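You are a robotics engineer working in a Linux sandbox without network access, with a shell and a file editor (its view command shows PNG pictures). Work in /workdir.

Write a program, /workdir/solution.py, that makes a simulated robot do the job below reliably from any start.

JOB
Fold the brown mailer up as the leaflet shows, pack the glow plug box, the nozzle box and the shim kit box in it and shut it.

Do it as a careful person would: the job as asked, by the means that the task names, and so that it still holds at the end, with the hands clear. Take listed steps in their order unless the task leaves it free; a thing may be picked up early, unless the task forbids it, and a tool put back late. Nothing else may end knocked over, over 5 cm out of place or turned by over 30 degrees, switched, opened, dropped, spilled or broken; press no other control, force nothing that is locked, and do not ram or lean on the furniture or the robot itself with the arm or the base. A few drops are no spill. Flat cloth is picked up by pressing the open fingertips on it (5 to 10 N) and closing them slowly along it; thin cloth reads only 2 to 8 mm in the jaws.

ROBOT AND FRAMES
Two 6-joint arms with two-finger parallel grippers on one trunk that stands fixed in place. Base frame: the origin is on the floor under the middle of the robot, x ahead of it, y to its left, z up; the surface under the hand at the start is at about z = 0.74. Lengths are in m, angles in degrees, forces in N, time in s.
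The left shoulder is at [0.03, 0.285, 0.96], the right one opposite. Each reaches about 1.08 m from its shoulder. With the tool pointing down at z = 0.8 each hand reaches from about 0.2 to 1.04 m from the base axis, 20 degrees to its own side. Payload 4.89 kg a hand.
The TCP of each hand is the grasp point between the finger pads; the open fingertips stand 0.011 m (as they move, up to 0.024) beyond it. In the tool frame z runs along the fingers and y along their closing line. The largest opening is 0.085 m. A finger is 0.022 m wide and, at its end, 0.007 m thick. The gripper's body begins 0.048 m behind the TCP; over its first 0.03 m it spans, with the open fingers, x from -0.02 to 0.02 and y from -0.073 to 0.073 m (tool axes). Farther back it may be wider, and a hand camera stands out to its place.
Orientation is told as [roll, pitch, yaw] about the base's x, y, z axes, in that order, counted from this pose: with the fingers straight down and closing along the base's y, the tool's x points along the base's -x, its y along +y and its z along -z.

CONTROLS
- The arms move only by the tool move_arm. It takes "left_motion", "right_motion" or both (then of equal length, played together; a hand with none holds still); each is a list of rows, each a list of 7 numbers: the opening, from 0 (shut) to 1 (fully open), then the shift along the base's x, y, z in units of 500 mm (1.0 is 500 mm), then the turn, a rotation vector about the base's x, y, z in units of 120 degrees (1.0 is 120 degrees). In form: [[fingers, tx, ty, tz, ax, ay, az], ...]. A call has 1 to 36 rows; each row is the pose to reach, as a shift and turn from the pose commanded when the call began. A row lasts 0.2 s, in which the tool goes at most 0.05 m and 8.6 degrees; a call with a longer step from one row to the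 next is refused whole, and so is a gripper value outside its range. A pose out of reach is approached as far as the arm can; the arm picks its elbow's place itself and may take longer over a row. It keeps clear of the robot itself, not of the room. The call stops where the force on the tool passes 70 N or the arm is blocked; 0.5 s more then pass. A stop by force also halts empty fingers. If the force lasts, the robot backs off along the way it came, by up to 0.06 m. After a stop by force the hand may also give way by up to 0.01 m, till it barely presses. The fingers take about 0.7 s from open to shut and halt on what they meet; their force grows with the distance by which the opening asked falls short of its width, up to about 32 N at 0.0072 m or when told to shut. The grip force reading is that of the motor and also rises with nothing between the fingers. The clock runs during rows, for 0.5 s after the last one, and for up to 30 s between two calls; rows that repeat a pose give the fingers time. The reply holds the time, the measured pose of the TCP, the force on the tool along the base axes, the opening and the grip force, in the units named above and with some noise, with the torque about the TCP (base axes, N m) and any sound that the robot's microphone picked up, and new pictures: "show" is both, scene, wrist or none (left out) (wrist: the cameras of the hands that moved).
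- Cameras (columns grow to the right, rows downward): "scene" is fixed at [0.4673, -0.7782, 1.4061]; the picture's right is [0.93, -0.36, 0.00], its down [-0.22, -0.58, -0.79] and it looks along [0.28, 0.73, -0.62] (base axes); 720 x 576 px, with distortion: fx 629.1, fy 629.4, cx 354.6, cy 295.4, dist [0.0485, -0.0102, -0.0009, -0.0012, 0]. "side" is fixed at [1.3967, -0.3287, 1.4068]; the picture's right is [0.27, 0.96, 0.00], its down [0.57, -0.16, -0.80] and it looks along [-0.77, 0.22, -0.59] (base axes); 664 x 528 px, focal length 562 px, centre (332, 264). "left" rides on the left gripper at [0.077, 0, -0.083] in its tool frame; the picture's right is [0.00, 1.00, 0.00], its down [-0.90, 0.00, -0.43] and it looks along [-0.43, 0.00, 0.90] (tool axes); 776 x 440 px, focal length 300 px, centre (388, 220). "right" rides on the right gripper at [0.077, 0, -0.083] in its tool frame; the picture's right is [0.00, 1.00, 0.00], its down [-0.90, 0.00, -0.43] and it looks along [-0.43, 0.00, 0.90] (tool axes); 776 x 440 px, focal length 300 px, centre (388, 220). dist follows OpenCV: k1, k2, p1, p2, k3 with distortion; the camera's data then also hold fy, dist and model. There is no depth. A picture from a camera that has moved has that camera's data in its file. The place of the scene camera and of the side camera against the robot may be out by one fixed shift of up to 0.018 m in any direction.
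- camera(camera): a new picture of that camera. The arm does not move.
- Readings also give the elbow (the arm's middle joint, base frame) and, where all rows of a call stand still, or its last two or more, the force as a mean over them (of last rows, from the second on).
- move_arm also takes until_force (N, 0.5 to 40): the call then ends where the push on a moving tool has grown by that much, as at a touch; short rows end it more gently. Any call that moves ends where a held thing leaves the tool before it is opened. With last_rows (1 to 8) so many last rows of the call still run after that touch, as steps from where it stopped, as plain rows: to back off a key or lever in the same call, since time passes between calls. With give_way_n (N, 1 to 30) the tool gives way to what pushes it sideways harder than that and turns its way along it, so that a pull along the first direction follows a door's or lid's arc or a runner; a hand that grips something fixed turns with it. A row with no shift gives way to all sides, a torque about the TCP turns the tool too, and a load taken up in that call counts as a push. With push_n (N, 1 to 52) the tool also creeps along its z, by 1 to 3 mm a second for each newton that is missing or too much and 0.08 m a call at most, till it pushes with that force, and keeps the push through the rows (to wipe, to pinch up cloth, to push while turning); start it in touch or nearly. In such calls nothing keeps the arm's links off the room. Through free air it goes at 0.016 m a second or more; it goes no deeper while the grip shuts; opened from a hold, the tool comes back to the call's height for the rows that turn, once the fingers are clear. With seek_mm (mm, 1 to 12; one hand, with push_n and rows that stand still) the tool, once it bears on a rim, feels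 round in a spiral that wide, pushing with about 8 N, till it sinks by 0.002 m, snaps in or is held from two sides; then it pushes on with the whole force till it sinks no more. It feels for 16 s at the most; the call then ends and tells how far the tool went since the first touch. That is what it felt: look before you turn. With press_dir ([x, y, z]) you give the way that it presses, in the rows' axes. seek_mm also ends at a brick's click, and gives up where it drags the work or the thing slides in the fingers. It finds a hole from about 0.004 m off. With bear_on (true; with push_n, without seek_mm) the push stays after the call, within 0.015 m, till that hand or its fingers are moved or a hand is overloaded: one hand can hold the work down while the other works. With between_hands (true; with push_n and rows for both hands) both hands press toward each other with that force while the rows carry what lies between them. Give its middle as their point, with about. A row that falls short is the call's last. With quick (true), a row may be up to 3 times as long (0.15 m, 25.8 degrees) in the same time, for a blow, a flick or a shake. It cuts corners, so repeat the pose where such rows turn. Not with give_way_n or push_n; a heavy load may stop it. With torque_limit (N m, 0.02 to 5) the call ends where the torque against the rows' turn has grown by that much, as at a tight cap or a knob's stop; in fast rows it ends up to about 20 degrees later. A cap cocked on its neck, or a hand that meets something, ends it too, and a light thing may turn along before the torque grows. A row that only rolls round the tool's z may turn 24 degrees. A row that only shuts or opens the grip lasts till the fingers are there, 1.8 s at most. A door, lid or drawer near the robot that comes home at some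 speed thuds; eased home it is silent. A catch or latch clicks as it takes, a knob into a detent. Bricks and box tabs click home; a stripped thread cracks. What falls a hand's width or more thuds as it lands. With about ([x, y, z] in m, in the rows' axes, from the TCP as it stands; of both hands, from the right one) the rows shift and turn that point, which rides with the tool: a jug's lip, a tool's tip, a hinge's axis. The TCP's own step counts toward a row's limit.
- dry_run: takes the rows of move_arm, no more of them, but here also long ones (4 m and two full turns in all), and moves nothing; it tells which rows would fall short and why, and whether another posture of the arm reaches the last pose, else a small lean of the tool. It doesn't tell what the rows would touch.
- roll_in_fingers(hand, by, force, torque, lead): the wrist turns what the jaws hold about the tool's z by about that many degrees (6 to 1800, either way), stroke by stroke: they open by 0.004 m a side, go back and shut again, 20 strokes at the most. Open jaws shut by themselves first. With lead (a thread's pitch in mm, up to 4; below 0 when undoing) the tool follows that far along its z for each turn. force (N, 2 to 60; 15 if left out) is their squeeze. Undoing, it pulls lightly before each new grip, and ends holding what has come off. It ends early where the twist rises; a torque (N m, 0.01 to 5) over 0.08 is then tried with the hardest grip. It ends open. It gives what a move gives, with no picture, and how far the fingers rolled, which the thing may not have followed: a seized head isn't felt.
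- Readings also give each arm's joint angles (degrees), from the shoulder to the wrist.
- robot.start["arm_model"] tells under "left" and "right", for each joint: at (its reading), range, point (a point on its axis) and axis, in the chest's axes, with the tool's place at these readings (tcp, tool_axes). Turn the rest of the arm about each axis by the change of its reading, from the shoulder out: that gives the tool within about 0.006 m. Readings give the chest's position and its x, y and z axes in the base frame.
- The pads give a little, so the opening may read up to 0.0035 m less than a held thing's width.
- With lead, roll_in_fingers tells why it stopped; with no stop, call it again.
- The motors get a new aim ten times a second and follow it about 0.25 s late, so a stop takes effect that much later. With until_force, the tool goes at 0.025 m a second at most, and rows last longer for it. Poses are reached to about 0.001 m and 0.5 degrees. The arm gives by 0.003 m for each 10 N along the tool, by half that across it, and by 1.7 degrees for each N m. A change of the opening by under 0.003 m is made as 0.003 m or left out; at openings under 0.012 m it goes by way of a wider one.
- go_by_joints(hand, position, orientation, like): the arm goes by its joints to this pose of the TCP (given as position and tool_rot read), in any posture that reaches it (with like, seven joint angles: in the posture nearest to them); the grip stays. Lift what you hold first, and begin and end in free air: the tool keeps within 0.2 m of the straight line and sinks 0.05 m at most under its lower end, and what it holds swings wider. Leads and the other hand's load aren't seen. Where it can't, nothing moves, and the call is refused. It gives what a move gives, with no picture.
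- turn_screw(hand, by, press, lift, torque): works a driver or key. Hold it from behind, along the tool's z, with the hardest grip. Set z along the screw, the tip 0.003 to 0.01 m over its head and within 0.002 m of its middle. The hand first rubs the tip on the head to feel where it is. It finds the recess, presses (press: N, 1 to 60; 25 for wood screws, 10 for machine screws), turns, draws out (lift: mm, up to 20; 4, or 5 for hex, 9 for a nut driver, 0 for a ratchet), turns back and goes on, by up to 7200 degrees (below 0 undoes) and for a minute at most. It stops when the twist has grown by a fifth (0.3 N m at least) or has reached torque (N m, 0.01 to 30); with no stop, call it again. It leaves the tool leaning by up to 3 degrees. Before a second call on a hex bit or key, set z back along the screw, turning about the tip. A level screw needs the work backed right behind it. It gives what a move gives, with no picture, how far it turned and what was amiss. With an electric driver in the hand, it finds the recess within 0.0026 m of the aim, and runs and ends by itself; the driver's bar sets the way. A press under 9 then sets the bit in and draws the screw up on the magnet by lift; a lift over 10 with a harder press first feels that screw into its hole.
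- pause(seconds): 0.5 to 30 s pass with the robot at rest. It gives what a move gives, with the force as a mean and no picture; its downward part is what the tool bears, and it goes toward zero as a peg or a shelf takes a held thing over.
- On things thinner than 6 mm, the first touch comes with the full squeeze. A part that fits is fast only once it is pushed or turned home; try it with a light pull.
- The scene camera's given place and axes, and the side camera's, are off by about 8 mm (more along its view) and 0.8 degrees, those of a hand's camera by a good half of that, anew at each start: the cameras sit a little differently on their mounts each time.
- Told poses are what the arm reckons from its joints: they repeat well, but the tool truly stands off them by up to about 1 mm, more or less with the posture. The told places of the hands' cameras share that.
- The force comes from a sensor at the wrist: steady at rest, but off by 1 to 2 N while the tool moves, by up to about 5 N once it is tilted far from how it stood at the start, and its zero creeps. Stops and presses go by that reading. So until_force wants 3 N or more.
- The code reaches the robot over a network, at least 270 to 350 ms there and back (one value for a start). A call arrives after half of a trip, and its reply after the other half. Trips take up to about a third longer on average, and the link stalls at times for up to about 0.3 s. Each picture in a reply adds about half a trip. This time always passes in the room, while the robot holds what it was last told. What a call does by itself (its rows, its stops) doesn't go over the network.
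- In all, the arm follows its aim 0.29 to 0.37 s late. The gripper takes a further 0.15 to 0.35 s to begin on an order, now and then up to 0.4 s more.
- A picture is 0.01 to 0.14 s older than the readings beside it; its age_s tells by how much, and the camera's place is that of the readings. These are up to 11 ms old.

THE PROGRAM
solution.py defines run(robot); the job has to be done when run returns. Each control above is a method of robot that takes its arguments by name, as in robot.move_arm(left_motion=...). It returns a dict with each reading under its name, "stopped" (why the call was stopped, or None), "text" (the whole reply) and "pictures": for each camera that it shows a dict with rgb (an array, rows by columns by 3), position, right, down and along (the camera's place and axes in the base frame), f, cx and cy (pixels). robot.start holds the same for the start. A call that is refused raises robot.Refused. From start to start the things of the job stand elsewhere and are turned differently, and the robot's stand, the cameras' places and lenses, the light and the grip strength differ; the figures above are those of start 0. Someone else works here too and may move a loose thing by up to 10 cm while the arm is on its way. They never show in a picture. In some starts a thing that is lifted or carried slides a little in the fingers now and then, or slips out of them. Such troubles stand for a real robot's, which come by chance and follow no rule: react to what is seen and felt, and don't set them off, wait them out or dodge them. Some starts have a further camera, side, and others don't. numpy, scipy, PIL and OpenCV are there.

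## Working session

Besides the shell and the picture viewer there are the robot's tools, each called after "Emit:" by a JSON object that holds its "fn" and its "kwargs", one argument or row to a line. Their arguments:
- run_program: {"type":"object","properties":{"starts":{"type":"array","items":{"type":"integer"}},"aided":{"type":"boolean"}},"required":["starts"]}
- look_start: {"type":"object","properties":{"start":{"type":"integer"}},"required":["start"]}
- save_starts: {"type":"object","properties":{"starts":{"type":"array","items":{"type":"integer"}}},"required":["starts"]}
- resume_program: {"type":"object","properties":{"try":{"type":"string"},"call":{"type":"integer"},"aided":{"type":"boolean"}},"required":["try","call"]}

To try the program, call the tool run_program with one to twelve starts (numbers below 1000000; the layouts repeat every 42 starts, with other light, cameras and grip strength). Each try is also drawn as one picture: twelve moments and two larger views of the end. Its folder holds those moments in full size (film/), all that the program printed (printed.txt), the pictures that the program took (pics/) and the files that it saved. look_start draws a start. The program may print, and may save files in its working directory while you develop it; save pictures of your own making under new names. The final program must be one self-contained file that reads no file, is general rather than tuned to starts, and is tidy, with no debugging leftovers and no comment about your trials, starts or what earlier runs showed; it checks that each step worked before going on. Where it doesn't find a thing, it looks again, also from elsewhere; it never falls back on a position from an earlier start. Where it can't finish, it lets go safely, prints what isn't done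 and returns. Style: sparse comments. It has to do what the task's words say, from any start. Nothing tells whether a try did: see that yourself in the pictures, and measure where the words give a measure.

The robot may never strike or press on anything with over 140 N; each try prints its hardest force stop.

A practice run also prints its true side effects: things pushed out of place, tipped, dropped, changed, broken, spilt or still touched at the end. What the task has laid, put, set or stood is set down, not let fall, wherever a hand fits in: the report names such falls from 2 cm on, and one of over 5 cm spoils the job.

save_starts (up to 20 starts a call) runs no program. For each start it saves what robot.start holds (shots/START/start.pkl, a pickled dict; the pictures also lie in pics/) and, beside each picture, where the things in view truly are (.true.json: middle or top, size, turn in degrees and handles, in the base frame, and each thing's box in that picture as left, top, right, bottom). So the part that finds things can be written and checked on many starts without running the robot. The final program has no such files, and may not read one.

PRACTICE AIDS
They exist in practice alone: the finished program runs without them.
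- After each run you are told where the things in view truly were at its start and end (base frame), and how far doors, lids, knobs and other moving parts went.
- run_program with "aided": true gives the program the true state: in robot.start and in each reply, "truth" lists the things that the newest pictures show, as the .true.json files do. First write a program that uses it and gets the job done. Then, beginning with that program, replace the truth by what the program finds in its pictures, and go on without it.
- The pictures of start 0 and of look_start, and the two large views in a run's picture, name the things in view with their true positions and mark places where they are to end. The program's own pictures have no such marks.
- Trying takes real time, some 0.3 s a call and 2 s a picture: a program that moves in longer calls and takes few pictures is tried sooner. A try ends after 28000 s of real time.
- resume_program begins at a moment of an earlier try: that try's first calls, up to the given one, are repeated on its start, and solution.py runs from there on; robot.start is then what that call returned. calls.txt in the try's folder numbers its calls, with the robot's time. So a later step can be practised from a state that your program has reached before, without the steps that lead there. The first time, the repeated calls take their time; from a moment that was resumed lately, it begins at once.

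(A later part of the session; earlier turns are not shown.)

```bash
cd /workdir && cat src/motion.py src/model.py src/plan.py
```

```text
import numpy as np
import cv2
from scipy.spatial.transform import Rotation as Rot

DOWN = np.diag([-1.0, 1.0, -1.0])
HANDS = ('left', 'right')
OTHER = {'left': 'right', 'right': 'left'}
TIP = 0.024


def unit(v):
    v = np.asarray(v, float)
    return v / np.linalg.norm(v)


def rotvec(v):
    return Rot.from_rotvec(v).as_matrix()


def turn(axis, degrees):
    return rotvec(unit(axis) * np.radians(degrees))


def rpy(roll=0.0, pitch=0.0, yaw=0.0):
    return Rot.from_euler('xyz', [roll, pitch, yaw], degrees=True).as_matrix() @ DOWN


def angles_of(R):
    return Rot.from_matrix(R @ DOWN).as_euler('xyz', degrees=True)


class Pose:
    """Place of the shut fingertips, the tool's axes and the opening (0 to 1)."""

    def __init__(self, tip, R, grip=0.0):
        self.tip, self.R, self.grip = np.array(tip, float), np.array(R, float), float(grip)

    @property
    def tcp(self):
        return self.tip - TIP * self.R[:, 2]

    def but(self, tip=None, R=None, grip=None, shift=(0, 0, 0), z=None):
        p = (self.tip if tip is None else np.array(tip, float)) + shift
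        if z is not None:
            p[2] = z
        return Pose(p, self.R if R is None else R, self.grip if grip is None else grip)

    def toward(self, other, s):
        w = Rot.from_matrix(other.R @ self.R.T).as_rotvec()
        return Pose(self.tip + s * (other.tip - self.tip), rotvec(s * w) @ self.R,
                    self.grip + s * (other.grip - self.grip))

    def rows_to(self, other, step, spin):
        d = max(np.linalg.norm(other.tcp - self.tcp), np.linalg.norm(other.tip - self.tip))
        a = np.degrees(Rot.from_matrix(other.R @ self.R.T).magnitude())
        return max(1, int(np.ceil(max(d / step, a / spin) - 1e-6)))


class Arms:
    def __init__(self, robot):
        self.robot = robot
        self.last = robot.start
        self.aim = {}
        self.clicks = 0
        for h in HANDS:
            self.aim[h] = self.measured(h)
            if self.aim[h].grip < 0.03:
                self.aim[h].grip = 0.0

    def measured(self, hand):
        R = rpy(*self.last[hand + '_tool_rot'])
        grip = np.clip(self.last[hand + '_width'] / 0.085, 0, 1)
        return Pose(np.array(self.last[hand + '_position']) + TIP * R[:, 2], R, grip)

    def force(self, hand):
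        return np.array(self.last[hand + '_contact_force'], float)

    def resync(self, hand, press_dir=None):
        """After a stop or a push the aim is where the tool stands plus what the arm gives under its load."""
        m, f = self.measured(hand), self.force(hand)
        z = m.R[:, 2]
        give = 0.00015 * (f + (f @ z) * z)
        if press_dir is not None and abs(press_dir[2]) > 0.9:
            give = -0.0005 * f[2] * np.array(press_dir)
        self.aim[hand] = m.but(shift=-give, grip=self.aim[hand].grip)

    def move(self, left=None, right=None, step=0.04, spin=8.0, hold=0, **options):
        """Each hand gets a pose or a list of them; the two lists are played in step. Tells why it stopped short."""
        ways = {h: (w if isinstance(w, list) else [w]) for h, w in zip(HANDS, (left, right)) if w is not None}
        count = max(len(w) for w in ways.values())
        rows = {h: [] for h in ways}
        at = {h: self.aim[h] for h in ways}
        for i in range(count):
            to = {h: w[min(i, len(w) - 1)] for h, w in ways.items()}
            n = max(at[h].rows_to(to[h], step, spin) for h in ways)
            for h in ways:
                rows[h] += [at[h].toward(to[h], (k + 1) / n) for k in range(n)]
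            at = to
        for h in ways:
            rows[h] += [at[h]] * hold
        total = len(next(iter(rows.values())))
        for first in range(0, total, 36):
            motion = {}
            for h in ways:
                a = self.aim[h]
                motion[h + '_motion'] = [
                    [float(np.clip(p.grip, 0, 1)), *((p.tcp - a.tcp) / 0.5).tolist(),
                     *(Rot.from_matrix(p.R @ a.R.T).as_rotvec(degrees=True) / 120).tolist()]
                    for p in rows[h][first:first + 36]]
            self.last = self.robot.move_arm(**motion, **options)
            self.clicks += str(self.last.get('heard', '')).count('click')
            for h in ways:
                self.aim[h] = rows[h][min(first + 36, total) - 1]
                if self.last['stopped'] or 'push_n' in options:
                    self.resync(h, options.get('press_dir'))
            if self.last['stopped'] or self.last.get('heard'):  # DBG
                rep(self, '   EVENT', list(ways))  # DBG
            if self.last['stopped']:
                break
        return self.last['stopped']

    def settle(self, *hands):
        """In free air: takes out what the tool stands off its aim."""
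        for _ in range(2):
            goals = {h: self.aim[h] for h in hands if self.measured(h).rows_to(self.aim[h], 0.0012, 0.8) > 1}
            if not goals:
                break
            for h in goals:
                log('   settle', h, (self.measured(h).tip - goals[h].tip) * 1000)  # DBG
                self.aim[h] = self.measured(h).but(grip=goals[h].grip)
            self.move(**goals, hold=1)


# The mailer's own frame, in mm: u to the right, v from the front wall to the lid, z up from the table.
CARD = 2.8
SIDES = {'left': -1, 'right': 1}


def mirrored(half):
    return half + [(-u, v) for u, v in half[::-1]]


def make_panels():
    """name: (parent, a point on the crease, the way from the crease to the free edge, outline when flat)"""
    panels = {
        'floor': (None, (0, 0), (1, 0), mirrored([(98.3, -56.5), (98.3, 56.5)])),
        'front': ('floor', (0, -56.5), (0, -1), mirrored([(4, -119.5), (9, -123), (11, -129.5), (95, -129.5), (95, -56.5)])),
        'back': ('floor', (0, 56.5), (0, 1), mirrored([(95, 56.5), (95, 129.6)])),
        'lid': ('back', (0, 129.6), (0, 1), mirrored([(87.6, 129.6), (87.6, 239.2)])),
        'flap': ('lid', (0, 239.2), (0, 1), mirrored([(83, 239.2), (83, 286), (81, 294), (77, 300), (71, 304), (63, 305.5)])),
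    }
    ear = [(95, 59.5), (145, 59.5), (148, 62.5), (148, 111.5), (124, 124.5), (95, 127.3)]
    wing = [(87.6, 131.5), (100, 134), (115, 141), (130, 153), (142, 167), (151, 179), (151, 210), (87.6, 232)]
    for side, s in SIDES.items():
        for name, parent, crease, outline in (
                ('front ear', 'front', 95, [(u, -v) for u, v in ear]),
                ('back ear', 'back', 95, ear),
                ('wing', 'lid', 87.4, wing),
                ('outer', 'floor', 98.3, [(98.3, -56.5), (110, -57.8), (171.3, -57.8), (171.3, 57.8), (110, 57.8), (98.3, 56.5)]),
                ('top', side + ' outer', 171.3, [(171.3, -54), (178.1, -54), (178.1, 54), (171.3, 54)]),
                ('inner', side + ' top', 178.1, [(178.1, -54), (250, -51), (250, 51), (178.1, 54)])):
            panels[side + ' ' + name] = (parent, (s * crease, 0), (s, 0), [(s * u, v) for u, v in outline])
    return panels


PANELS = make_panels()
UP = np.array([0.0, 0.0, 1.0])


def panel_frame(name, angles):
    """Turn Q and shift t that take a point of the flat panel to its folded place."""
    parent, crease, way, _ = PANELS[name]
    if parent is None:
        return np.eye(3), np.zeros(3)
    Qp, tp = panel_frame(parent, angles)
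    Q = turn(np.cross([*way, 0], UP), angles.get(name, 0.0))
    c = np.array([*crease, CARD / 2])
    return Qp @ Q, Qp @ (c - Q @ c) + tp


def on_panel(name, angles, u, v, z=CARD / 2):
    Q, t = panel_frame(name, angles)
    return Q @ [u, v, z] + t


def tool(spin=0.0, lean=(0.0, 0.0)):
    """Tool axes in the mailer's frame: spun about the vertical, then its top leant toward (u, v) by so many degrees."""
    R = rpy(0, 0, 90 + spin)
    return rotvec(np.radians(np.cross(UP, [*lean, 0]))) @ R


FINGERS = np.array([(x * a, y * b, -h) for a in (-1, 0, 1) for b in (-1, 0, 1) for x, y, hs in
                    ((11, 5.5, np.arange(0, 38)), (7.5, 12.5, np.arange(7, 42))) for h in hs])


def shortening(width):
    """How far the fingertips draw back as the jaws open to this width."""
    return np.interp(width, [26, 51, 68, 85], [0, 3.2, 6.3, 11.5])


def behind(name, angles, u, v, R, gap=0.0):
    """Place of the shut fingertips under (u, v) of a panel when the fingers just touch its outside."""
    Q, t = panel_frame(name, angles)
    points = FINGERS @ R.T @ Q + [u, v, 0]
    outline = np.array(PANELS[name][3])
    under = np.all((points[:, :2] >= outline.min(0)) & (points[:, :2] <= outline.max(0)), axis=1)
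    return Q @ [u, v, -points[under, 2].max() - gap] + t


class Place:
    def __init__(self, x, y, yaw, z=0.74):
        self.o, self.yaw, self.R = np.array([x, y, z], float), float(yaw), turn(UP, yaw)

    def at(self, p):
        return self.o + np.asarray(p, float) @ self.R.T / 1000

    def local(self, p):
        return (np.asarray(p) - self.o) @ self.R * 1000

    def pose(self, p, R, grip=0.0):
        return Pose(self.at(p), self.R @ R, grip)


HOME = Place(0.625, 0.12, -90)
HUB = (0, 55, 0)
GOODS = {'nozzle box': (85, 48, 17), 'shim kit box': (75, 50, 16), 'glow plug box': (125, 46, 16)}


def wrap(a, period=360):
    return (a + period / 2) % period - period / 2


def rectangle(u0, u1, v0, v1):
    return [(u0, v0, 0), (u1, v0, 0), (u1, v1, 0), (u0, v1, 0)]


def footprint(name, place, room=0):
    L, W, _ = GOODS[name]
    return place.at(rectangle(-L / 2, L / 2, -W / 2 - room, W / 2 + room))


def drag_way(place):
    """Places on the blank's way home: sideways, away from the leaflet, then ahead, then round."""
    def about(hub, yaw):
        return Place(*(hub - Place(0, 0, yaw).at(HUB))[:2], yaw)

    start, goal = place.at(HUB), HOME.at(HUB)
    by = wrap(HOME.yaw - place.yaw)
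    corner = np.array([min(start[0], goal[0]), goal[1], goal[2]])
    way = [about(p, place.yaw) for a, b in ((start, corner), (corner, goal))
           for p in np.linspace(a, b, 2 + int(np.linalg.norm(b - a) / 0.015))[1:]]
    return [place] + way + [about(goal, place.yaw + a) for a in np.linspace(0, by, 2 + int(abs(by) / 4))[1:]]


class Table:
    """A plan view in which places are marked as taken."""
    CELL, CORNER = 0.004, np.array([0.0, -1.0])

    def __init__(self):
        self.free = np.ones((500, 400), np.uint8)

    def cells(self, points):
        return np.round((np.asarray(points)[..., :2] - self.CORNER) / self.CELL).astype(np.int32)

    def take(self, outline):
        cv2.fillPoly(self.free, [self.cells(outline)], 0)

    def take_blank(self, place):
        for *_, outline in PANELS.values():
            self.take(place.at([(u, v, 0) for u, v in outline]))

    def room(self, outlines):
        """The gap between each outline and what is taken."""
        gaps = cv2.distanceTransform(self.free, cv2.DIST_L2, 5) * self.CELL
        a = np.asarray(outlines)
        b, s = np.roll(a, 1, axis=-2), np.linspace(0, 1, 10)[:, None, None, None]
        c = self.cells(a + s * (b - a))
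        return gaps[c[..., 1].clip(0, 499), c[..., 0].clip(0, 399)].min(axis=(0, 2))


def needed_ground(place):
    table = Table()
    for p in drag_way(place):
        table.take_blank(p)
    for zone in ((-335, 335, -65, 35), (-225, 225, -200, 170), (-290, 0, 235, 320)):
        table.take(HOME.at(rectangle(*zone)))
    return table


def parking_place(name, place, goods):
    table = needed_ground(place)
    table.take([(0.80, -0.07), (1.3, -0.07), (1.3, -0.8), (0.80, -0.8)])
    for other, p in goods.items():
        if other != name:
            table.take(footprint(other, p, 25))
    left = goods[name].o[1] > 0
    spots = [Place(x, y, yaw) for x in np.arange(0.57, 0.905, 0.01) for yaw in (0, 90)
             for y in (np.arange(0.2, 0.445, 0.01) if left else np.arange(-0.40, -0.15, 0.01))]
    room = np.minimum(table.room([footprint(name, p) for p in spots]), table.room([footprint(name, p, 20) for p in spots]) + 0.012)
    far = np.array([np.linalg.norm(p.o - goods[name].o) for p in spots])
    best = np.argmax(np.minimum(room, 0.028) - 0.02 * far)
    return spots[best], room[best]
```

```bash
cd /workdir && cat src/fold.py src/dbg.py src/res.py src/e14.py src/r1.py src/r2.py
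```

```text
class Folder:
    def __init__(self, arms, place):
        self.arms, self.place, self.angles = arms, place, {}

    def go(self, **options):
        return self.arms.move(**options)

    def at(self, p, R, grip=0.0):
        return self.place.pose(p, R, grip)

    def way(self, d):
        return self.place.R @ np.asarray(d, float)

    def note(self, tag, hands=HANDS, cams=('scene', 'side')):
        return peek(self.arms, tag, self.place, hands, cams)

    def over(self, hand, pose, z):
        """The way to a pose by the height z."""
        now = self.arms.aim[hand]
        return [now.but(z=max(z, now.tip[2])), pose.but(z=max(z, pose.tip[2])), pose]

    def press(self, hand, force, pull=0.22):
        self.go(**{hand: [self.arms.aim[hand]] * 8}, push_n=force, bear_on=True, press_dir=[-pull, 0, -1])

    def hold_down(self, hand, p, R, force, pull=0.22):
        pose = self.at((*p, 8), R)
        self.fly(hand, self.over(hand, pose.but(shift=(0, 0, 0.02)), 0.86))
        self.go(**{hand: pose}, step=0.008)
        self.press(hand, force, pull)

    def pry_front(self):
        A = self.arms
        start = self.at((35, -144, -1), tool())
        self.fly('right', self.over('right', start.but(shift=(0, 0, 0.015)), 0.78))
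        self.go(right=start, step=0.005)
        self.go(right=[A.aim['right']] * 8, push_n=14, press_dir=self.way([0, 1, -0.1]).tolist())
        rep(A, 'preload', frame=self.place)
        start = A.aim['right']
        arc = np.radians(np.arange(2, 47, 2))
        self.go(right=[start.but(shift=self.way([0, 0.069 * (1 - np.cos(a)), 0.071 * np.sin(a)])) for a in arc], hold=1)
        rep(A, 'pried', frame=self.place)
        return np.linalg.norm(A.force('right')) > 2.5

    def fold_front(self):
        A = self.arms
        self.go(right=self.at((35, -145, 120), tool()))
        self.hold_down('left', (-25, 28), tool(0, (-12, 15)), 40, 0.4)
        for attempt in range(6):
            held = self.pry_front()
            self.go(right=A.aim['right'].but(shift=self.way([0, -0.04, 0.004])))
            if held:
                break

        def push(a):
            R = tool(0, (np.interp(a, [20, 90], [0, 12]), -np.interp(a, [20, 90, 135], [42, 15, 10])))
            return self.at(behind('front', {'front': a}, 45, -56.5 - np.interp(a, [20, 50, 100, 135], [66, 56, 56, 60]), R), R)

        under = self.at((45, -128, 9), tool(0, (0, -42)))
        self.fly('right', under.but(shift=self.way([0, -0.035, 0.016])))
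        self.go(right=[under.but(shift=self.way([0, -0.025, 0])), under], step=0.01)
        self.go(right=[push(a) for a in np.arange(28, 144, 5)], step=0.01)
        self.crease('right', push, 155)
        self.go(right=[push(a) for a in np.arange(140, 60, -10)], step=0.02)
        self.note('front')

    def crease(self, hand, push, angle):
        """Presses on till the fingers truly stand at the angle, though the arm gives."""
        goal = push(angle).tip
        along = unit(push(angle + 1).tip - goal)
        pose = push(angle)
        for _ in range(5):
            self.go(**{hand: pose}, step=0.004, hold=2)
            rep(self.arms, 'crease', [hand], frame=self.place)
            short = (goal - self.arms.measured(hand).tip) @ along
            if short < 0.001 or np.linalg.norm(self.arms.force(hand)) > 42:
                break
            pose = pose.but(shift=min(1.3 * short, 0.005) * along)
        self.note('creased')

    def pinch(self, hand, u=42, lean=0, z=37):
        s = SIDES[hand]
        pose = self.at((u * s, -56.5, z), tool(90 * s, (lean * s, 0)), 0.55)
        self.fly(hand, self.over(hand, pose.but(shift=self.way([0, -0.006, 0.05])), 0.86))
        self.go(**{hand: pose.but(shift=self.way([0, -0.006, 0]))}, step=0.02)
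        self.go(**{hand: [pose.but(grip=0.3), pose.but(grip=0.15), pose.but(grip=0)]}, hold=3)
        return self.arms.aim[hand]

    def let_go(self, hand):
        pose = self.arms.aim[hand].but(grip=0.5)
        self.go(**{hand: [pose] * 4 + [pose.but(shift=-0.06 * pose.R[:, 2])]}, step=0.02)

    def turned(self, pose, point, axis, degrees):
        Q, c = turn(self.way(axis), degrees), self.place.at(point)
        return Pose(c + Q @ (pose.tip - c), Q @ pose.R, pose.grip)

    def fold_back(self):
        A = self.arms

        def push(a):
            R = tool(90, (-np.interp(a, [0, 60], [60, 50]), np.interp(a, [0, 90], [0, 10])))
            return self.at(behind('flap', {'back': a}, -66, 276, R), R)

        under = self.at((-68, 276, 13), tool(90, (-62, 0)))
        outside = under.but(shift=self.way([-0.05, 0, 0.01]))
        self.fly('left', self.over('left', outside.but(shift=(0, 0, 0.02)), 0.88))
        self.go(left=outside, step=0.01)
        grip = self.pinch('right')
        self.go(right=self.turned(grip, (253, 0, 0), (0, 1, 0), 10), step=0.008)
        self.go(left=under, step=0.015)
        self.go(right=grip, step=0.008)
        self.let_go('right')
        self.note('on finger')
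        self.hold_down('right', (30, -12), tool(0, (10, -15)), 25)
        self.go(left=[push(a) for a in range(15, 96, 5)], step=0.02)
        self.note('95')
        self.go(left=[push(a) for a in range(90, 34, -5)], step=0.02)
        self.hold_down('right', (172, 20), tool(90, (28, 0)), 30)

        def press(a, r=58):
            R = tool(90, (-np.interp(r, [58, 200], [22, 45]), np.interp(a, [120, 150], [15, 5])))
            return self.at(behind('back' if r < 70 else 'lid' if r < 175 else 'flap', {'back': a}, -np.interp(r, [58, 200], [35, 62]), 56.5 + r, R), R)

        self.go(left=[push(a) for a in range(40, 121, 5)], step=0.02)
        self.go(left=[press(122, r) for r in (200, 165, 130, 95, 58)], step=0.015)
        self.go(left=[press(a) for a in (127, 133, 139, 145)], step=0.01)
        self.crease('left', press, 155)
        self.go(left=[press(a) for a in (140, 130, 122)], step=0.01)
        self.go(left=[press(122, r) for r in (95, 130, 165, 200)], step=0.02)
        self.go(left=[push(a) for a in range(120, 64, -5)], step=0.02)
        self.note('back')

    def swing_in(self, name, v, lean, swings, most):
        """Bends an ear or a wing far in with a finger from the side, so that it springs back to square."""
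        side = name.split()[0]
        s, k = SIDES[side], np.sign(v)

        def push(a):
            R = turn(UP, s * k * np.interp(a, [-40, 0, 60, 160], swings)) @ tool(0, (lean * s, 0))
            return self.at(behind(name, {'front': 90, 'back': 87, name: a}, s * 134, v, R), R)

        first = -42 if 'front' in name else -30
        start = push(first)
        clear = start.but(shift=self.way([s * 0.06, 0, 0.03]))
        self.fly(side, [self.at((s * 215, 0, 110), tool(0, (35 * s, 0))), clear])
        self.go(**{side: start})
        self.go(**{side: [push(a) for a in [*range(first + 10, most - 4, 10), most]]}, step=0.01, hold=4)
        self.note(name + ' bent', [side])
        self.go(**{side: [push(a) for a in range(150, 69, -10)]}, step=0.015)
        self.go(**{side: self.arms.aim[side].but(shift=self.way([s * 0.07, 0, 0.04]))})
        self.note(name, [side])

    def fold_ears(self, side):
        self.swing_in(side + ' back ear', 74.5, 54, [42, 25, 0, -30], 168)
        self.swing_in(side + ' front ear', -74.5, 45, [55, 28, 0, -5], 163)

    def fold_wing(self, side):
        self.swing_in(side + ' wing', 180, 45, [30, 22, 0, -35], 168)

    def right_back(self, hand):
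        s = SIDES[hand]

        def push(a):
            R = tool(0, (12 * s, 0))
            return self.at(behind('flap', {'back': a}, 45 * s, 282, R), R)

        start = push(66)
        self.go(**{hand: self.over(hand, start, 1.03)})
        self.go(**{hand: [push(a) for a in (75, 85, 92, 98)]}, step=0.015, hold=1)
        self.go(**{hand: [push(80), push(80).but(z=1.03)]})
        self.note('upright')

    def raise_side(self, side, grip, pivot):
        s, holder = SIDES[side], OTHER[side]

        def push(a, top=0.0, w=0.0, lean=40.0, r=240):
            R = tool(0, (s * lean, -8))
            tip = behind(side + ' inner', {side + ' outer': a, side + ' top': top}, s * r, -12, R)
            return self.at(tip + s * w / 2 * R[:, 1] * np.sign(R[0, 1]) + shortening(w) * R[:, 2], R, w / 85)

        under = self.at((s * 234, -15, 8), tool(0, (s * 40, -8)))
        outside = under.but(shift=self.way([s * 0.04, 0, 0.006]))
        self.fly(side, [outside.but(shift=(0, 0, 0.04))])
        self.go(**{side: outside}, step=0.02)
        self.go(**{holder: self.turned(grip, (-s * pivot, 0, 0), (0, 1, 0), -s * np.degrees(46 / (253 + pivot)))}, step=0.008)
        self.go(**{side: under}, step=0.01)
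        self.go(**{holder: grip}, step=0.008)
        self.press(holder, 15)
        self.go(**{side: [push(a, 0, 0, np.interp(a, [50, 90], [40, 25])) for a in range(15, 96, 5)]}, step=0.015)
        self.note('outer')
        self.go(**{side: [push(90, t, 52 * t / 90, 25 * (1 - t / 90), np.interp(t, [0, 90], [240, 224])) for t in range(15, 91, 15)]}, step=0.01)

    def roll_side(self, side):
        s = SIDES[side]
        R = tool(0, (0, -8))

        def jaws(w, z, outer=101):
            return self.at(np.array([s * (outer - w / 2), -12, z]) + shortening(w) * R[:, 2], R, w / 85)

        def straddle(a):
            u, _, z = on_panel(side + ' inner', {side + ' outer': 90, side + ' top': 90, side + ' inner': a}, s * 224, 0, 0)
            return jaws(101 - s * u, z)

        self.go(**{side: [straddle(a) for a in (5, 10, 20, 30, 40, 50, 60)] + [jaws(31, 30), jaws(30, 16)]}, step=0.005, hold=1)
        self.go(**{side: [jaws(w, 16, 100) for w in (26, 26, 22, 22, 18, 18, 14, 14, 10, 10)]}, hold=1)
        self.go(**{side: jaws(10, 16, 100).but(grip=0)}, hold=3)
        self.go(**{side: [jaws(10, 16, 100).but(grip=0.35)] * 4 + [self.at((s * 95, -18, 92), R, 0.35)]}, step=0.02)
        self.note('open')
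        self.fly(side, [self.at((s * 94.5, 0, 90), tool())], hold=3)
        self.go(**{side: self.at((s * 94.5, 0, 80), tool())}, step=0.005)
        self.press(side, 28)
        self.note('seated')
        self.go(**{side: self.at((s * 110, -20, 120), tool())})

    def fly(self, hand, way, **options):
        self.go(**{hand: way}, **options)
        self.arms.settle(hand)

    def stand_by(self, hand):
        self.go(**{hand: self.over(hand, self.at((230 * SIDES[hand], -70, 150), tool()), 0.87)})

    def drag_home(self):
        way = drag_way(self.place)
        while len(way) > 1:
            count = sum(abs(wrap(p.yaw - way[0].yaw)) <= 92 for p in way)
            stroke, way = way[:count], way[count - 1:]
            Q = turn(UP, -90 - wrap(stroke[-1].yaw - stroke[0].yaw) / 2 - stroke[0].yaw)

            def fingers(p, hand, z):
                return p.pose(Q @ [105 * SIDES[hand], 0, z], Q @ tool(0, (8 * SIDES[hand], 0)))

            self.go(**{h: self.over(h, fingers(stroke[0], h, 25), 0.83) for h in HANDS})
            self.arms.settle(*HANDS)
            self.go(**{h: [fingers(stroke[0], h, z) for z in (8, -2)] for h in HANDS}, step=0.006, hold=1)
            rep(self.arms, 'pressed', frame=self.place)
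            self.go(**{h: [fingers(p, h, -2) for p in stroke] for h in HANDS}, hold=1)
            self.place = stroke[-1]
            rep(self.arms, 'dragged', frame=self.place)
            self.go(**{h: [fingers(stroke[-1], h, z) for z in (8, 90)] for h in HANDS})
            self.note('stroke')

    def grasp(self, name, hand, where, R):
        W = GOODS[name][1]
        pose = where.pose((0, 0, 2), R, (W + 24) / 85)
        self.fly(hand, self.over(hand, pose.but(z=0.80), 0.85))
        self.go(**{hand: pose}, step=0.02)
        self.go(**{hand: [pose.but(grip=(W + 4) / 85)] * 3 + [pose.but(grip=(W - 4) / 85)] * 4})
        self.note(name + ' grip %.0f' % self.arms.last[hand + '_finger_force'], [hand], ())
        self.go(**{hand: self.arms.aim[hand].but(z=0.775)}, step=0.015)

    def set_down(self, hand, pose, z):
        pose = pose.but(grip=self.arms.aim[hand].grip)
        self.go(**{hand: pose.but(shift=(0, 0, 0.01))}, step=0.02)
        self.go(**{hand: pose}, step=0.004, hold=1)
        self.note('down', [hand], ())
        loose = pose.but(grip=pose.grip + 13 / 85)
        self.go(**{hand: [loose] * 4 + [loose.but(z=z)]}, step=0.02)

    def hold_for(self, where, R, like):
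        """The tool's axes R in a box's frame, or those turned by half a turn, whichever come nearer to like."""
        return max((R, turn(UP, 180) @ R), key=lambda R: np.trace(where.R @ R @ like.T))

    def park(self, name, where, spot):
        hand = 'left' if where.o[1] > 0 else 'right'
        R = self.hold_for(where, tool(-90), rpy())
        self.grasp(name, hand, where, R)
        goal = spot.pose((0, 0, 2), self.hold_for(spot, R, (rpy() + where.R @ R) / 2), self.arms.aim[hand].grip)
        self.go(**{hand: goal.but(z=0.775)}, step=0.03)
        self.set_down(hand, goal, 0.83)

    def pack(self, name, where, level):
        hand = 'left' if where.o[1] > 0 else 'right'
        long_box = GOODS[name][0] > 100
        inside = tool(90 * SIDES[hand]) if long_box else tool(0, (0, -8))
        R = self.hold_for(where, inside if long_box else turn(UP, -90) @ inside, rpy() + self.place.R @ inside)
        self.grasp(name, hand, where, R)
        grip = self.arms.aim[hand].grip
        goal = self.at((0, -10 if long_box else 4, level + 2), inside, grip)
        s = SIDES[hand]
        way = [self.at(p, inside, grip) for p in ((s * 245, -30, 45), (s * 190, -30, 100), (s * 40, -30, 100))]
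        self.go(**{hand: way + [goal.but(z=0.84)]}, step=0.03)
        self.set_down(hand, goal, 0.85)
        self.go(**{hand: [self.at(p, inside, grip + 0.15) for p in ((s * 30, -40, 115), (s * 230, -40, 115))]})
        T = self.note('packed', [hand])
        log({k: (t['centre'], t['yaw'], t.get('tilt')) for k, t in T.items() if k in GOODS})

    def crease_flap(self):
        def hold(f, grip=0.0, out=0):
            lid = -np.interp(f, [0, 100], [0, 22])
            R = tool(-90, (0, -(f + lid - 2)))
            return self.at(on_panel('flap', {'back': 88, 'lid': lid, 'flap': f}, 0, 277 + out), R, grip)

        self.fly('left', self.over('left', hold(0, 0.6, 45), 1.02))
        self.go(left=[hold(0, 0.6), hold(0, 0.3), hold(0, 0.15), hold(0)], step=0.02, hold=3)
        self.note('flap pinched')
        self.go(left=[hold(f) for f in range(5, 106, 5)], hold=2)
        self.note('flap bent')
        self.go(left=[hold(f) for f in range(100, 59, -10)] + [hold(60, 0.6)] * 4 + [hold(60, 0.6, 50)], step=0.02)
        self.note('flap')

    def shut(self):
        def jaws(lid, flap, spread=0.0):
            angles = {'back': 88, 'lid': lid, 'flap': flap}
            rear, front = on_panel('lid', angles, 5, 200, 0), on_panel('flap', angles, 5, 279, 0)
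            line = unit(rear - front)
            w = min(np.linalg.norm(rear - front) + spread, 85)
            R = tool(-90, (0, -np.degrees(np.arctan2(line[2], line[1]))))
            return self.at(rear - w / 2 * line + shortening(w) * R[:, 2], R, w / 85)

        def push(lid, lean):
            R = tool(-90, (0, -lean))
            rear = on_panel('lid', {'back': 88, 'lid': lid}, 5, 200, 0)
            return self.at(rear - 42 * np.sign(R[1, 1]) * R[:, 1] + shortening(84) * R[:, 2], R, 84 / 85)

        start = jaws(-5, 112, 40)
        self.go(left=self.over('left', start.but(shift=self.way([0, 0.008, 0.085])), 1.0))
        self.go(left=start.but(shift=self.way([0, 0.008, 0])), step=0.01)
        self.note('astride')
        self.go(left=[jaws(0, 112, 15), jaws(5, 114, 0)], step=0.005, hold=3)
        self.note('narrow')
        self.go(left=[jaws(a, 115) for a in range(10, 46, 5)], step=0.008)
        self.note('45')
        self.go(left=[jaws(a, 115) for a in (50, 55, 60, 64)], step=0.005)
        self.note('64')
        self.go(right=self.at((130, -60, 110), self.place.R.T @ self.arms.aim['right'].R))
        self.go(left=[push(a, np.interp(a, [64, 88], [25, 0])) for a in (64, 64, 64, 68, 72, 76, 80, 84, 88)], step=0.006, hold=1)
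        self.note('88')
        self.go(left=self.arms.aim['left'].but(shift=(0, 0, 0.05)), step=0.01)
        self.note('free')
        pose = self.at((0, -38, 100), tool(-90))
        self.fly('left', [pose.but(z=0.88)], hold=3)
        self.go(left=pose.but(z=0.74 + 0.079), step=0.008)
        self.press('left', 20)
        self.note('home')
        self.go(left=pose.but(z=0.9), step=0.01)
        self.note('shut')


np.set_printoptions(precision=1, suppress=True, linewidth=200)
SHORT = {'front wall': 'F', 'back wall': 'B', 'lid': 'lid', 'tuck flap': 'flap'}
for _s in ('left', 'right'):
    for _k, _v in {'front ear': 'fe', 'back ear': 'be', 'outer wall': 'out', 'wall top': 'top', 'inner wall': 'in', 'lid wing': 'wing'}.items():
        SHORT[_s + ' ' + _k] = _s[0].upper() + _v


def log(*a):
    with open('log.txt', 'a') as f:
        print(*a, file=f)


def truth_of(r):
    return {t['name']: t for t in r.get('truth', []) or []}


def tr(r):
    T = truth_of(r)
    s = ' '.join('%s=%.0f' % (v, T['brown mailer ' + k]['now']) for k, v in SHORT.items() if 'brown mailer ' + k in T and abs(T['brown mailer ' + k]['now']) > 0.5)
    if 'brown mailer' in T:
        m = T['brown mailer']
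        s += ' | M %s %.0f t%s' % (m['centre'], m['yaw'], m['tilt'])
    return s


def rep(A, tag, hands=HANDS, frame=None):
    r = A.last
    s = '%s t=%.0f' % (tag, r['t'])
    for h in hands:
        p = A.measured(h).tip
        f = A.force(h)
        if frame is not None:
            p = frame.local(p); f = frame.R.T @ f
        else:
            p = p * 1000
        s += ' %s%s F%s w%.1f' % (h[0].upper(), p, f, r[h + '_width'] * 1000)
    if r['stopped']:
        s += ' STOP:' + str(r['stopped'])[11:70]
    extra = [l for l in r['text'].split('\n') if not l.startswith(('t:', 'left_', 'right_', 'chest', 'stopped', 'left joints', 'right joints')) and l.strip()]
    if extra:
        s += ' ' + ' / '.join(extra)[:200]
    if r.get('pictures'):
        s += ' || ' + tr(r)
    log(s)


def true_frame(r, z=0.74):
    T = truth_of(r)
    m = T['brown mailer']
    yaw = m['yaw']
    est = []
    for a, b in (('left inner wall', 'right inner wall'), ('left outer wall', 'right outer wall'), ('left front ear', 'right front ear'), ('left back ear', 'right back ear')):
        if 'brown mailer ' + a in T and 'brown mailer ' + b in T and 'inner' not in a:
            d = np.array(T['brown mailer ' + b]['pivot']) - T['brown mailer ' + a]['pivot']
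            est.append(np.degrees(np.arctan2(d[1], d[0])))
    if est:
        yaw += np.clip(np.mean([(e - yaw + 180) % 360 - 180 for e in est]), -0.5, 0.5)
    return Place(m['centre'][0], m['centre'][1], yaw, z)


def peek(A, tag, M, hands=HANDS, cams=('scene',)):
    rep(A, tag, hands, frame=M)
    T = {}
    for c in cams:
        try:
            T.update(truth_of(A.robot.camera(camera=c)))
        except Exception:
            pass
    log('     ||', tr({'truth': list(T.values())}))
    return T


def resumed(robot, grips=(None, None)):
    A = Arms(robot)
    for h, g in zip(HANDS, grips):
        if g is not None:
            A.aim[h].grip = g
        if A.force(h)[2] > 6:
            A.resync(h, [-0.22, 0, -1])
    return A


def true_goods(T):
    return {k: Place(*T[k]['centre'][:2], T[k]['yaw']) for k in GOODS if k in T}


def locate(F):
    T = F.note('locate')
    F.place = true_frame({'truth': list(T.values())})
    log('   place', F.place.o * 1000, F.place.yaw)
    return T


def stage_a(F, goods):
    for name in goods:
        if needed_ground(F.place).room([footprint(name, goods[name])])[0] < 0.012:
            spot, _ = parking_place(name, F.place, goods)
            F.park(name, goods[name], spot)
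            goods[name] = spot
    F.drag_home()
    F.stand_by('left')
    F.stand_by('right')
    locate(F)
    F.fold_front()
    F.fold_back()


def stage_b(F):
    A = F.arms
    F.go(left=F.at((-230, 150, 200), tool(0, (-30, 0))))
    F.stand_by('left')
    F.stand_by('right')
    locate(F)
    grip = F.pinch('right', 64, 8)
    F.press('right', 15)
    F.fold_ears('left')
    F.let_go('right')
    F.stand_by('right')
    grip = F.pinch('left', 64, 8)
    F.press('left', 15)
    F.fold_ears('right')
    F.right_back('right')
    F.go(right=F.at((270, 20, 260), tool(0, (30, -8))))
    F.raise_side('right', grip, 253)
    F.roll_side('right')
    F.let_go('left')
    F.stand_by('left')
    grip = F.pinch('right', 64, 8)
    F.raise_side('left', grip, 100)
    F.roll_side('left')
    F.let_go('right')
    F.stand_by('right')
    F.stand_by('left')


def stage_c(F, goods):
    goods.update(true_goods(locate(F)))
    level = CARD
    for name in GOODS:
        F.pack(name, goods[name], level)
        level += GOODS[name][2]


def stage_d(F):
    locate(F)
    for side in HANDS:
        F.pinch(OTHER[side], 42, 0, 55)
        F.press(OTHER[side], 15)
        F.fold_wing(side)
        F.stand_by(side)
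        F.let_go(OTHER[side])
        F.stand_by(OTHER[side])
    locate(F)


def stage_e(F):
    pose = F.at((93, -47, 83), tool(0, (30, 0)))
    F.fly('right', [pose.but(shift=(0, -0.02, 0.03))])
    F.go(right=pose, step=0.008)
    F.press('right', 22)
    F.crease_flap()
    F.shut()
    F.stand_by('right')
    F.note('end')


def run(robot):
    F = Folder(Arms(robot), true_frame(robot.start))
    goods = true_goods(truth_of(robot.start))
    stage_a(F, goods)
    stage_b(F)
    stage_c(F, goods)
    stage_d(F)
    stage_e(F)


def run(robot):
    F = Folder(resumed(robot, (None, 0)), Place(0.624, 0.108, -90.1))
    A = F.arms
    side, s = 'left', -1
    R = tool(0, (0, -8))

    def jaws(w, z, outer=101):
        return F.at(np.array([s * (outer - w / 2), -12, z]) + shortening(w) * R[:, 2], R, w / 85)

    def straddle(a):
        u, _, z = on_panel(side + ' inner', {side + ' outer': 90, side + ' top': 90, side + ' inner': a}, s * 224, 0, 0)
        return jaws(101 - s * u, z)

    F.note('start', cams=('scene', 'side', 'left'))
    for angles in ((5, 10, 20), (30,), (40,), (50,), (55,)):
        F.go(left=[straddle(a) for a in angles], step=0.005, hold=2)
        F.note('inner%d g%.0f' % (angles[-1], A.last['left_finger_force']), cams=('scene', 'side', 'left', 'right'))
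```

Emit:
{"fn": "resume_program", "kwargs": {
  "try": "027_start2",
  "call": 174,
  "aided": true
}}

```text
start 2: the program ran to its end; ended at 389 s after 28 calls; force stops 0; side effects: pk mailer front is still touched; pk mailer left inner is still touched; pk mailer left roll is still touched; picture: runs/028_start2/film.png
truly, at the start (base frame, m): brown mailer middle [0.675, -0.012, 0.741], turned -89.0 degrees; glow plug box middle [0.867, 0.306, 0.748], turned -140.0 degrees; brown mailer inside top [0.679, -0.012, 0.743], turned -89.0 degrees; nozzle box middle [0.775, -0.348, 0.748], turned -82.0 degrees; shim kit box middle [0.614, -0.314, 0.748], turned 80.0 degrees; brown mailer left front ear middle [0.581, 0.106, 0.741], turned to -0.0 degrees (shut 90.0, open 0.0); brown mailer left inner wall middle [0.67, 0.202, 0.741], turned to 0.0 degrees (shut 90.0, open 0.0); brown mailer left wall top middle [0.671, 0.163, 0.741], turned to 0.0 degrees (shut 90.0, open 0.0); brown mailer left outer wall middle [0.672, 0.123, 0.741], turned to -0.0 degrees (shut 90.0, open 0.0); brown mailer right inner wall middle [0.68, -0.226, 0.741], turned to 0.0 degrees (shut 90.0, open 0.0); brown mailer right wall top middle [0.679, -0.187, 0.741], turned to 0.0 degrees (shut 90.0, open 0.0); brown mailer front wall middle [0.582, -0.014, 0.741], turned to -0.0 degrees (shut 90.0, open 0.0); brown mailer right outer wall middle [0.678, -0.147, 0.741], turned to -0.0 degrees (shut 90.0, open 0.0); brown mailer left back ear middle [0.764, 0.11, 0.741], turned to 0.0 degrees (shut 90.0, open 0.0); brown mailer right front ear middle [0.586, -0.134, 0.741], turned to -0.0 degrees (shut 90.0, open 0.0); brown mailer right back ear middle [0.769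, -0.13, 0.741], turned to 0.0 degrees (shut 90.0, open 0.0)
truly, at the end (base frame, m): brown mailer middle [0.624, 0.108, 0.742], turned -90.0 degrees; glow plug box middle [0.77, 0.409, 0.748], turned 180.0 degrees; brown mailer inside top [0.628, 0.108, 0.743], turned -90.0 degrees; nozzle box middle [0.775, -0.348, 0.748], turned -82.0 degrees; shim kit box middle [0.614, -0.314, 0.748], turned 80.0 degrees; brown mailer left wall top middle [0.625, 0.202, 0.814], turned to 99.0 degrees (shut 90.0, open 0.0); brown mailer left inner wall middle [0.625, 0.18, 0.783], turned to 48.3 degrees (shut 90.0, open 0.0); brown mailer left outer wall middle [0.625, 0.206, 0.778], turned to 90.2 degrees (shut 90.0, open 0.0); brown mailer left front ear middle [0.593, 0.203, 0.777], turned to 89.8 degrees (shut 90.0, open 0.0); brown mailer right wall top middle [0.624, 0.012, 0.814], turned to 93.7 degrees (shut 90.0, open 0.0); brown mailer right inner wall middle [0.624, 0.016, 0.778], turned to 85.7 degrees (shut 90.0, open 0.0); brown mailer right outer wall middle [0.624, 0.009, 0.778], turned to 89.6 degrees (shut 90.0, open 0.0); brown mailer front wall middle [0.568, 0.108, 0.778], turned to 89.6 degrees (shut 90.0, open 0.0); brown mailer right back ear middle [0.657, 0.012, 0.777], turned to 89.5 degrees (shut 90.0, open 0.0); brown mailer left lid wing middle [0.685, 0.222, 0.869], turned to 0.0 degrees (shut 90.0, open 0.0); brown mailer back wall middle [0.682, 0.107, 0.778], turned to 88.1 degrees (shut 90.0, open 0.0)
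truly, parts that move: brown mailer left front ear turns from 90 (shut) to 0 (open) degrees: -0 at the start, -59.6 to 160.6 on the way, 89.8 at the end; brown mailer left inner wall turns from 90 (shut) to 0 (open) degrees: 0 at the start, 0 to 50.7 on the way, 48.3 at the end; brown mailer left wall top turns from 90 (shut) to 0 (open) degrees: 0 at the start, 0 to 99.2 on the way, 99 at the end; brown mailer left outer wall turns from 90 (shut) to 0 (open) degrees: -0 at the start, -0 to 90.4 on the way, 90.2 at the end; brown mailer right inner wall turns from 90 (shut) to 0 (open) degrees: 0 at the start, 0 to 109.8 on the way, 85.7 at the end; brown mailer right wall top turns from 90 (shut) to 0 (open) degrees: 0 at the start, -0.7 to 94.1 on the way, 93.7 at the end; brown mailer front wall turns from 90 (shut) to 0 (open) degrees: -0 at the start, -0 to 155.6 on the way, 89.6 at the end; brown mailer right outer wall turns from 90 (shut) to 0 (open) degrees: -0 at the start, -0 to 90.3 on the way, 89.6 at the end
```

```bash
cd /workdir && cat runs/028_start2/log.txt; ls runs/028_start2/pics | tail -30
```

```text
start t=367 L[-71.2 -11.6  74.2] F[-0.2  0.6  1.4] w52.5 R[ 64.1 -56.5  36.7] F[ 2.6 -0.9 16.3] w2.9
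     || F=90 Lfe=89 Lbe=89 Lout=87 Ltop=82 Lin=12 Rfe=90 Rout=90 Rtop=94 Rin=86 | M [0.625, 0.108, 0.742] -90 t0
inner20 g3 t=371 L[-75.3 -10.9  59. ] F[-2.5  0.8  8.1] w54.7 R[ 64.1 -56.5  36.6] F[-0.4  0.9 13.2] w2.9
     || F=90 B=88 Lfe=92 Lbe=92 Lout=90 Ltop=99 Lin=9 Rfe=90 Rbe=90 Rout=90 Rtop=94 Rin=86 | M [0.625, 0.108, 0.741] -90 t0
inner30 g2 t=375 L[-75.6 -10.7  52.6] F[-0.2  1.7  6.7] w52.8 R[ 64.1 -56.6  36.6] F[-0.7  0.3 14.1] w2.9
     || F=90 B=88 Lfe=90 Lout=90 Ltop=99 Lin=19 Rbe=90 Rout=90 Rtop=94 Rin=86 | M [0.625, 0.108, 0.742] -90 t0
inner40 g1 t=380 L[-77.3 -11.2  46.5] F[3.  2.2 5.3] w49.6 R[ 64.  -56.6  36.6] F[-0.8  0.4 13.9] w2.9
     || F=90 B=88 Lfe=90 Lout=90 Ltop=99 Lin=31 Rbe=90 Rout=90 Rtop=94 Rin=86 | M [0.624, 0.108, 0.742] -90 t0
inner50 g2 t=383 L[-81.  -10.7  41.4] F[1.8 1.2 6.8] w44.2 R[ 64.  -56.6  36.6] F[-0.9  0.1 14.1] w2.9
     || F=90 B=88 Lfe=90 Lout=90 Ltop=99 Lin=44 Rbe=90 Rout=90 Rtop=94 Rin=86 | M [0.624, 0.108, 0.742] -90 t0
inner55 g3 t=387 L[-82.6 -10.7  38.5] F[1.2 1.  6.8] w40.6 R[ 64.  -56.6  36.6] F[-1.1  0.4 13.2] w2.9
     || F=90 B=88 Lfe=90 Lout=90 Ltop=99 Lin=48 Rbe=90 Rout=90 Rtop=94 Rin=86 | M [0.624, 0.108, 0.742] -90 t0
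222_side.json
222_side.png
223_left.json
223_left.png
224_right.json
224_right.png
226_scene.json
226_scene.png
227_side.json
227_side.png
228_left.json
228_left.png
229_right.json
229_right.png
231_scene.json
231_scene.png
232_side.json
232_side.png
233_left.json
233_left.png
234_right.json
234_right.png
236_scene.json
236_scene.png
237_side.json
237_side.png
238_left.json
238_left.png
239_right.json
239_right.png
```

```bash
cd /workdir && grep -n "" runs/027_start2/log.txt | sed -n 55,110p | cut -c1-260; sed -n 120,140p runs/027_start2/calls.txt | cut -c1-200; echo ...; sed -n 168,190p runs/027_start2/calls.txt | cut -c1-200
```

```text
55:right front ear t=272 R[186.1 -22.7  59.5] F[-0.3  0.5 -0.3] w0.0
56:     || F=90 B=74 Lfe=89 Lbe=86 Rfe=89 Rbe=88 Rtop=-1 Rin=1 | M [0.624, 0.108, 0.741] -90 t0
57:upright t=282 L[-64.3 -56.8  34.8] F[-2.3  0.2 14.9] w2.9 R[ 44.7 111.8 289.8] F[-0.3  0.2 -0.6] w0.0
58:     || F=90 B=86 lid=1 flap=1 Lfe=89 Lbe=86 Rfe=89 | M [0.624, 0.108, 0.742] -90 t0
59:outer t=302 L[-63.8 -57.1  34.7] F[ 0.2 -0.4 16.2] w2.9 R[ 91.3 -12.  143.1] F[0.8 0.7 0.4] w0.0
60:     || F=90 Lfe=89 Lbe=86 Lout=1 Ltop=1 Rfe=89 Rbe=89 Rout=89 Rtop=7 Rin=7 Rwing=1 | M [0.623, 0.107, 0.742] -90 t0
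61:open t=319 L[-64.  -57.   34.6] F[-1.  -0.2 15.7] w2.9 R[ 94.3 -18.2  91.6] F[-0.7 -0.2 -0.6] w30.1
62:     || F=90 lid=1 Lfe=89 Lbe=86 Lout=1 Rfe=90 Rbe=90 Rout=90 Rtop=72 Rin=107 Rwing=1 | M [0.624, 0.107, 0.742] -90 t0
63:   settle right [ 0.8  0.9 -0.2]
64:   EVENT t=327 R[622.8  15.1 814.8] F[ 3.5  0.6 29. ] w0.0 heard: click, click
65:seated t=327 L[-64.  -57.   34.4] F[ 0.3  1.2 14.7] w2.9 R[92.9 -1.  74.8] F[-0.6  3.5 29. ] w0.0 heard: click, click
66:     || F=90 lid=1 Lfe=89 Lbe=86 Lout=1 Rfe=90 Rbe=90 Rout=90 Rtop=94 Rin=86 Rwing=1 | M [0.624, 0.107, 0.741] -90 t0
67:   settle right [-0.5 -1.8  0.3]
68:outer t=363 L[-93.1 -12.1 143.4] F[-0.5  1.7  1.3] w0.0 R[ 64.2 -56.5  36.8] F[-0.3 -0.8 14.1] w2.9
69:     || F=90 Lfe=89 Lout=88 Ltop=7 Lin=6 Rfe=90 Rbe=90 Rout=90 Rtop=94 Rin=86 | M [0.625, 0.107, 0.742] -90 t0
70:   EVENT t=390 L[607.  203.3 818.2] F[ 0.6  0.9 -0.2] w33.6 STOP:row 8 (left hand): the held thing left the tool; the comman
71:open t=390 L[-95.3 -17.2  78.2] F[-0.9  0.6 -0.2] w33.6 R[ 62.  -56.9  36.8] F[-4.  -1.6 17.4] w3.2 STOP:row 8 (left hand): the held thing left the tool; the comman
72:     || F=90 Lfe=89 Lbe=87 Lout=68 Ltop=69 Lin=41 Rfe=90 Rout=90 Rtop=94 Rin=86 | M [0.624, 0.11, 0.742] -90 t0
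73:seated t=396 L[-94.6  -1.2  75.1] F[-0.3  1.9 27.9] w0.0 R[ 62.5 -56.8  36.7] F[-4.2  0.8 14.9] w2.9
74:     || F=90 Lfe=89 Lbe=88 Lout=50 Ltop=70 Lin=47 Rfe=90 Rout=90 Rtop=94 Rin=86 | M [0.624, 0.109, 0.741] -90 t0
75:locate t=407 L[-230.3  -69.9  150.8] F[-0.1  0.7 -0.8] w0.0 R[229.7 -70.1 150.8] F[-0.6  0.1 -0.5] w0.0
76:     || Lfe=89 Lbe=86 Lout=50 Ltop=58 Lin=37 Rfe=90 Rout=90 Rtop=94 Rin=86 Rwing=1 | M [0.624, 0.109, 0.741] -90 t0
77:   place [624. 109. 740.] -90.14616143461427
78:   settle right [ 0.2 -0.3  1.1]
79:nozzle box grip 15 t=418 R[456.3 152.2   1.6] F[-0.4 -1.   0.8] w47.7
80:     || 
81:down t=428 R[-0.4  4.1  4.6] F[-0.4  0.1 -0.9] w47.7
82:     || 
83:packed t=433 R[230.2 -40.3 114.2] F[-0.7  0.2  0. ] w57.3
84:     || Lfe=89 Lout=50 Ltop=58 Lin=37 Rfe=90 Rbe=90 Rout=90 Rtop=94 Rin=86 Rwing=1 | M [0.624, 0.109, 0.741] -90 t0
85:{'glow plug box': ([0.77, 0.409, 0.748], 180.0, 0), 'nozzle box': ([0.628, 0.109, 0.751], 0.0, 0), 'shim kit box': ([0.614, -0.314, 0.748], 80.0, 0)}
86:shim kit box grip 14 t=442 R[422.5  -9.3   1.4] F[-0.1  0.1  0.6] w49.3
87:     || 
88:down t=452 R[ 0.1  3.7 21.4] F[-0.2  0.5  0.7] w49.3
89:     || 
90:packed t=458 R[229.9 -40.2 114.4] F[-0.6 -0.3 -0.2] w58.9
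91:     || Lfe=89 Lout=50 Ltop=58 Lin=37 Rfe=90 Rbe=90 Rout=90 Rtop=94 Rin=86 Rwing=1 | M [0.624, 0.109, 0.741] -90 t0
92:{'glow plug box': ([0.77, 0.409, 0.748], 180.0, 0), 'nozzle box': ([0.628, 0.109, 0.751], 0.0, 0), 'shim kit box': ([0.628, 0.109, 0.768], 0.0, 0)}
93:glow plug box grip 15 t=466 L[-300.6  145.6    2.7] F[-0.6  0.4 -0.5] w45.4
94:     || 
95:down t=476 L[-0.1 -8.9 38.9] F[-0.   0.4 -0.6] w45.4
96:     || 
97:packed t=482 L[-229.2  -39.5  116. ] F[ 0.2  0.6 -0.1] w55.0
98:     || Lfe=89 Lbe=86 Lout=51 Ltop=58 Lin=37 Rfe=90 Rout=90 Rtop=94 Rin=86 Rwing=1 | M [0.624, 0.109, 0.741] -90 t0
99:{'glow plug box': ([0.615, 0.109, 0.784], 90.0, 0), 'nozzle box': ([0.628, 0.109, 0.751], 0.0, 0), 'shim kit box': ([0.628, 0.109, 0.768], 0.0, 0)}
100:locate t=482 L[-229.2  -39.5  116. ] F[ 0.2  0.6 -0.1] w55.0 R[229.9 -40.2 114.2] F[-0.4 -0.2 -0.4] w58.9
101:     || Lfe=89 Lbe=86 Lout=51 Ltop=58 Lin=37 Rfe=90 Rout=90 Rtop=94 Rin=86 Rwing=1 | M [0.624, 0.109, 0.741] -90 t0
102:   place [624. 109. 740.] -90.15077697493413
103:   settle left [-0.9  0.6  1.3]
104:   settle left [ 0.5 -1.  -0.6]
105:left wing bent t=510 L[-48.4  43.4 129.5] F[-11.9   8.9   4.7] w0.0
106:     || F=91 lid=33 flap=-21 Lbe=94 Lin=52 Lwing=22 Rfe=90 Rbe=90 Rout=90 Rtop=93 Rin=86 | M [0.617, 0.112, 0.741] -86 t0
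107:left wing t=515 L[-182.6   22.3  166.6] F[ 1.4  2.1 -0.8] w0.0
108:     || F=90 B=91 lid=16 Ltop=69 Lwing=8 Rfe=90 Rbe=90 Rout=90 Rtop=93 Rin=86 Rwing=1 | M [0.62, 0.112, 0.741] -88 t0
109:   settle right [-0.4  0.1 -2.4]
110:right wing bent t=548 R[ 45.2  42.1 125.8] F[-0.9 -1.4  0.4] w0.0
120 258.5 s move_arm
121 259.8 s move_arm
122 261.1 s move_arm
123 267.0 s move_arm
124 267.3 s camera
125 267.8 s camera
126 270.6 s move_arm
127 272.1 s move_arm
128 272.4 s camera
129 272.9 s camera
130 277.1 s move_arm
131 280.2 s move_arm
132 281.9 s move_arm
133 282.2 s camera
134 282.7 s camera
135 286.0 s move_arm
136 288.1 s move_arm
137 289.4 s move_arm
138 291.1 s move_arm
139 293.0 s move_arm
140 294.5 s move_arm
...
168 353.6 s move_arm
169 354.9 s move_arm
170 357.4 s move_arm
171 362.8 s move_arm
172 363.1 s camera
173 363.6 s camera
174 366.8 s move_arm
175 371.5 s move_arm
176 375.2 s move_arm
177 381.7 s move_arm
178 389.7 s move_arm
179 390.0 s camera
180 390.4 s camera
181 392.5 s move_arm
182 393.8 s move_arm
183 396.3 s move_arm
184 396.6 s camera
185 397.0 s camera
186 398.5 s move_arm
187 401.2 s move_arm
188 405.1 s move_arm
189 407.2 s move_arm
190 407.5 s camera
```

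```bash
cd /workdir && python3 -c "
from PIL import Image
ims=[Image.open('runs/028_start2/pics/%s.png'%n) for n in ('238_left','239_right','236_scene','237_side')]
W=776*2;H=440+576
o=Image.new('RGB',(W,H))
o.paste(ims[0],(0,0));o.paste(ims[1],(776,0));o.paste(ims[2],(0,440));o.paste(ims[3],(776,440))
o.save('pics/a.png')"
```

```text
(no output)
```

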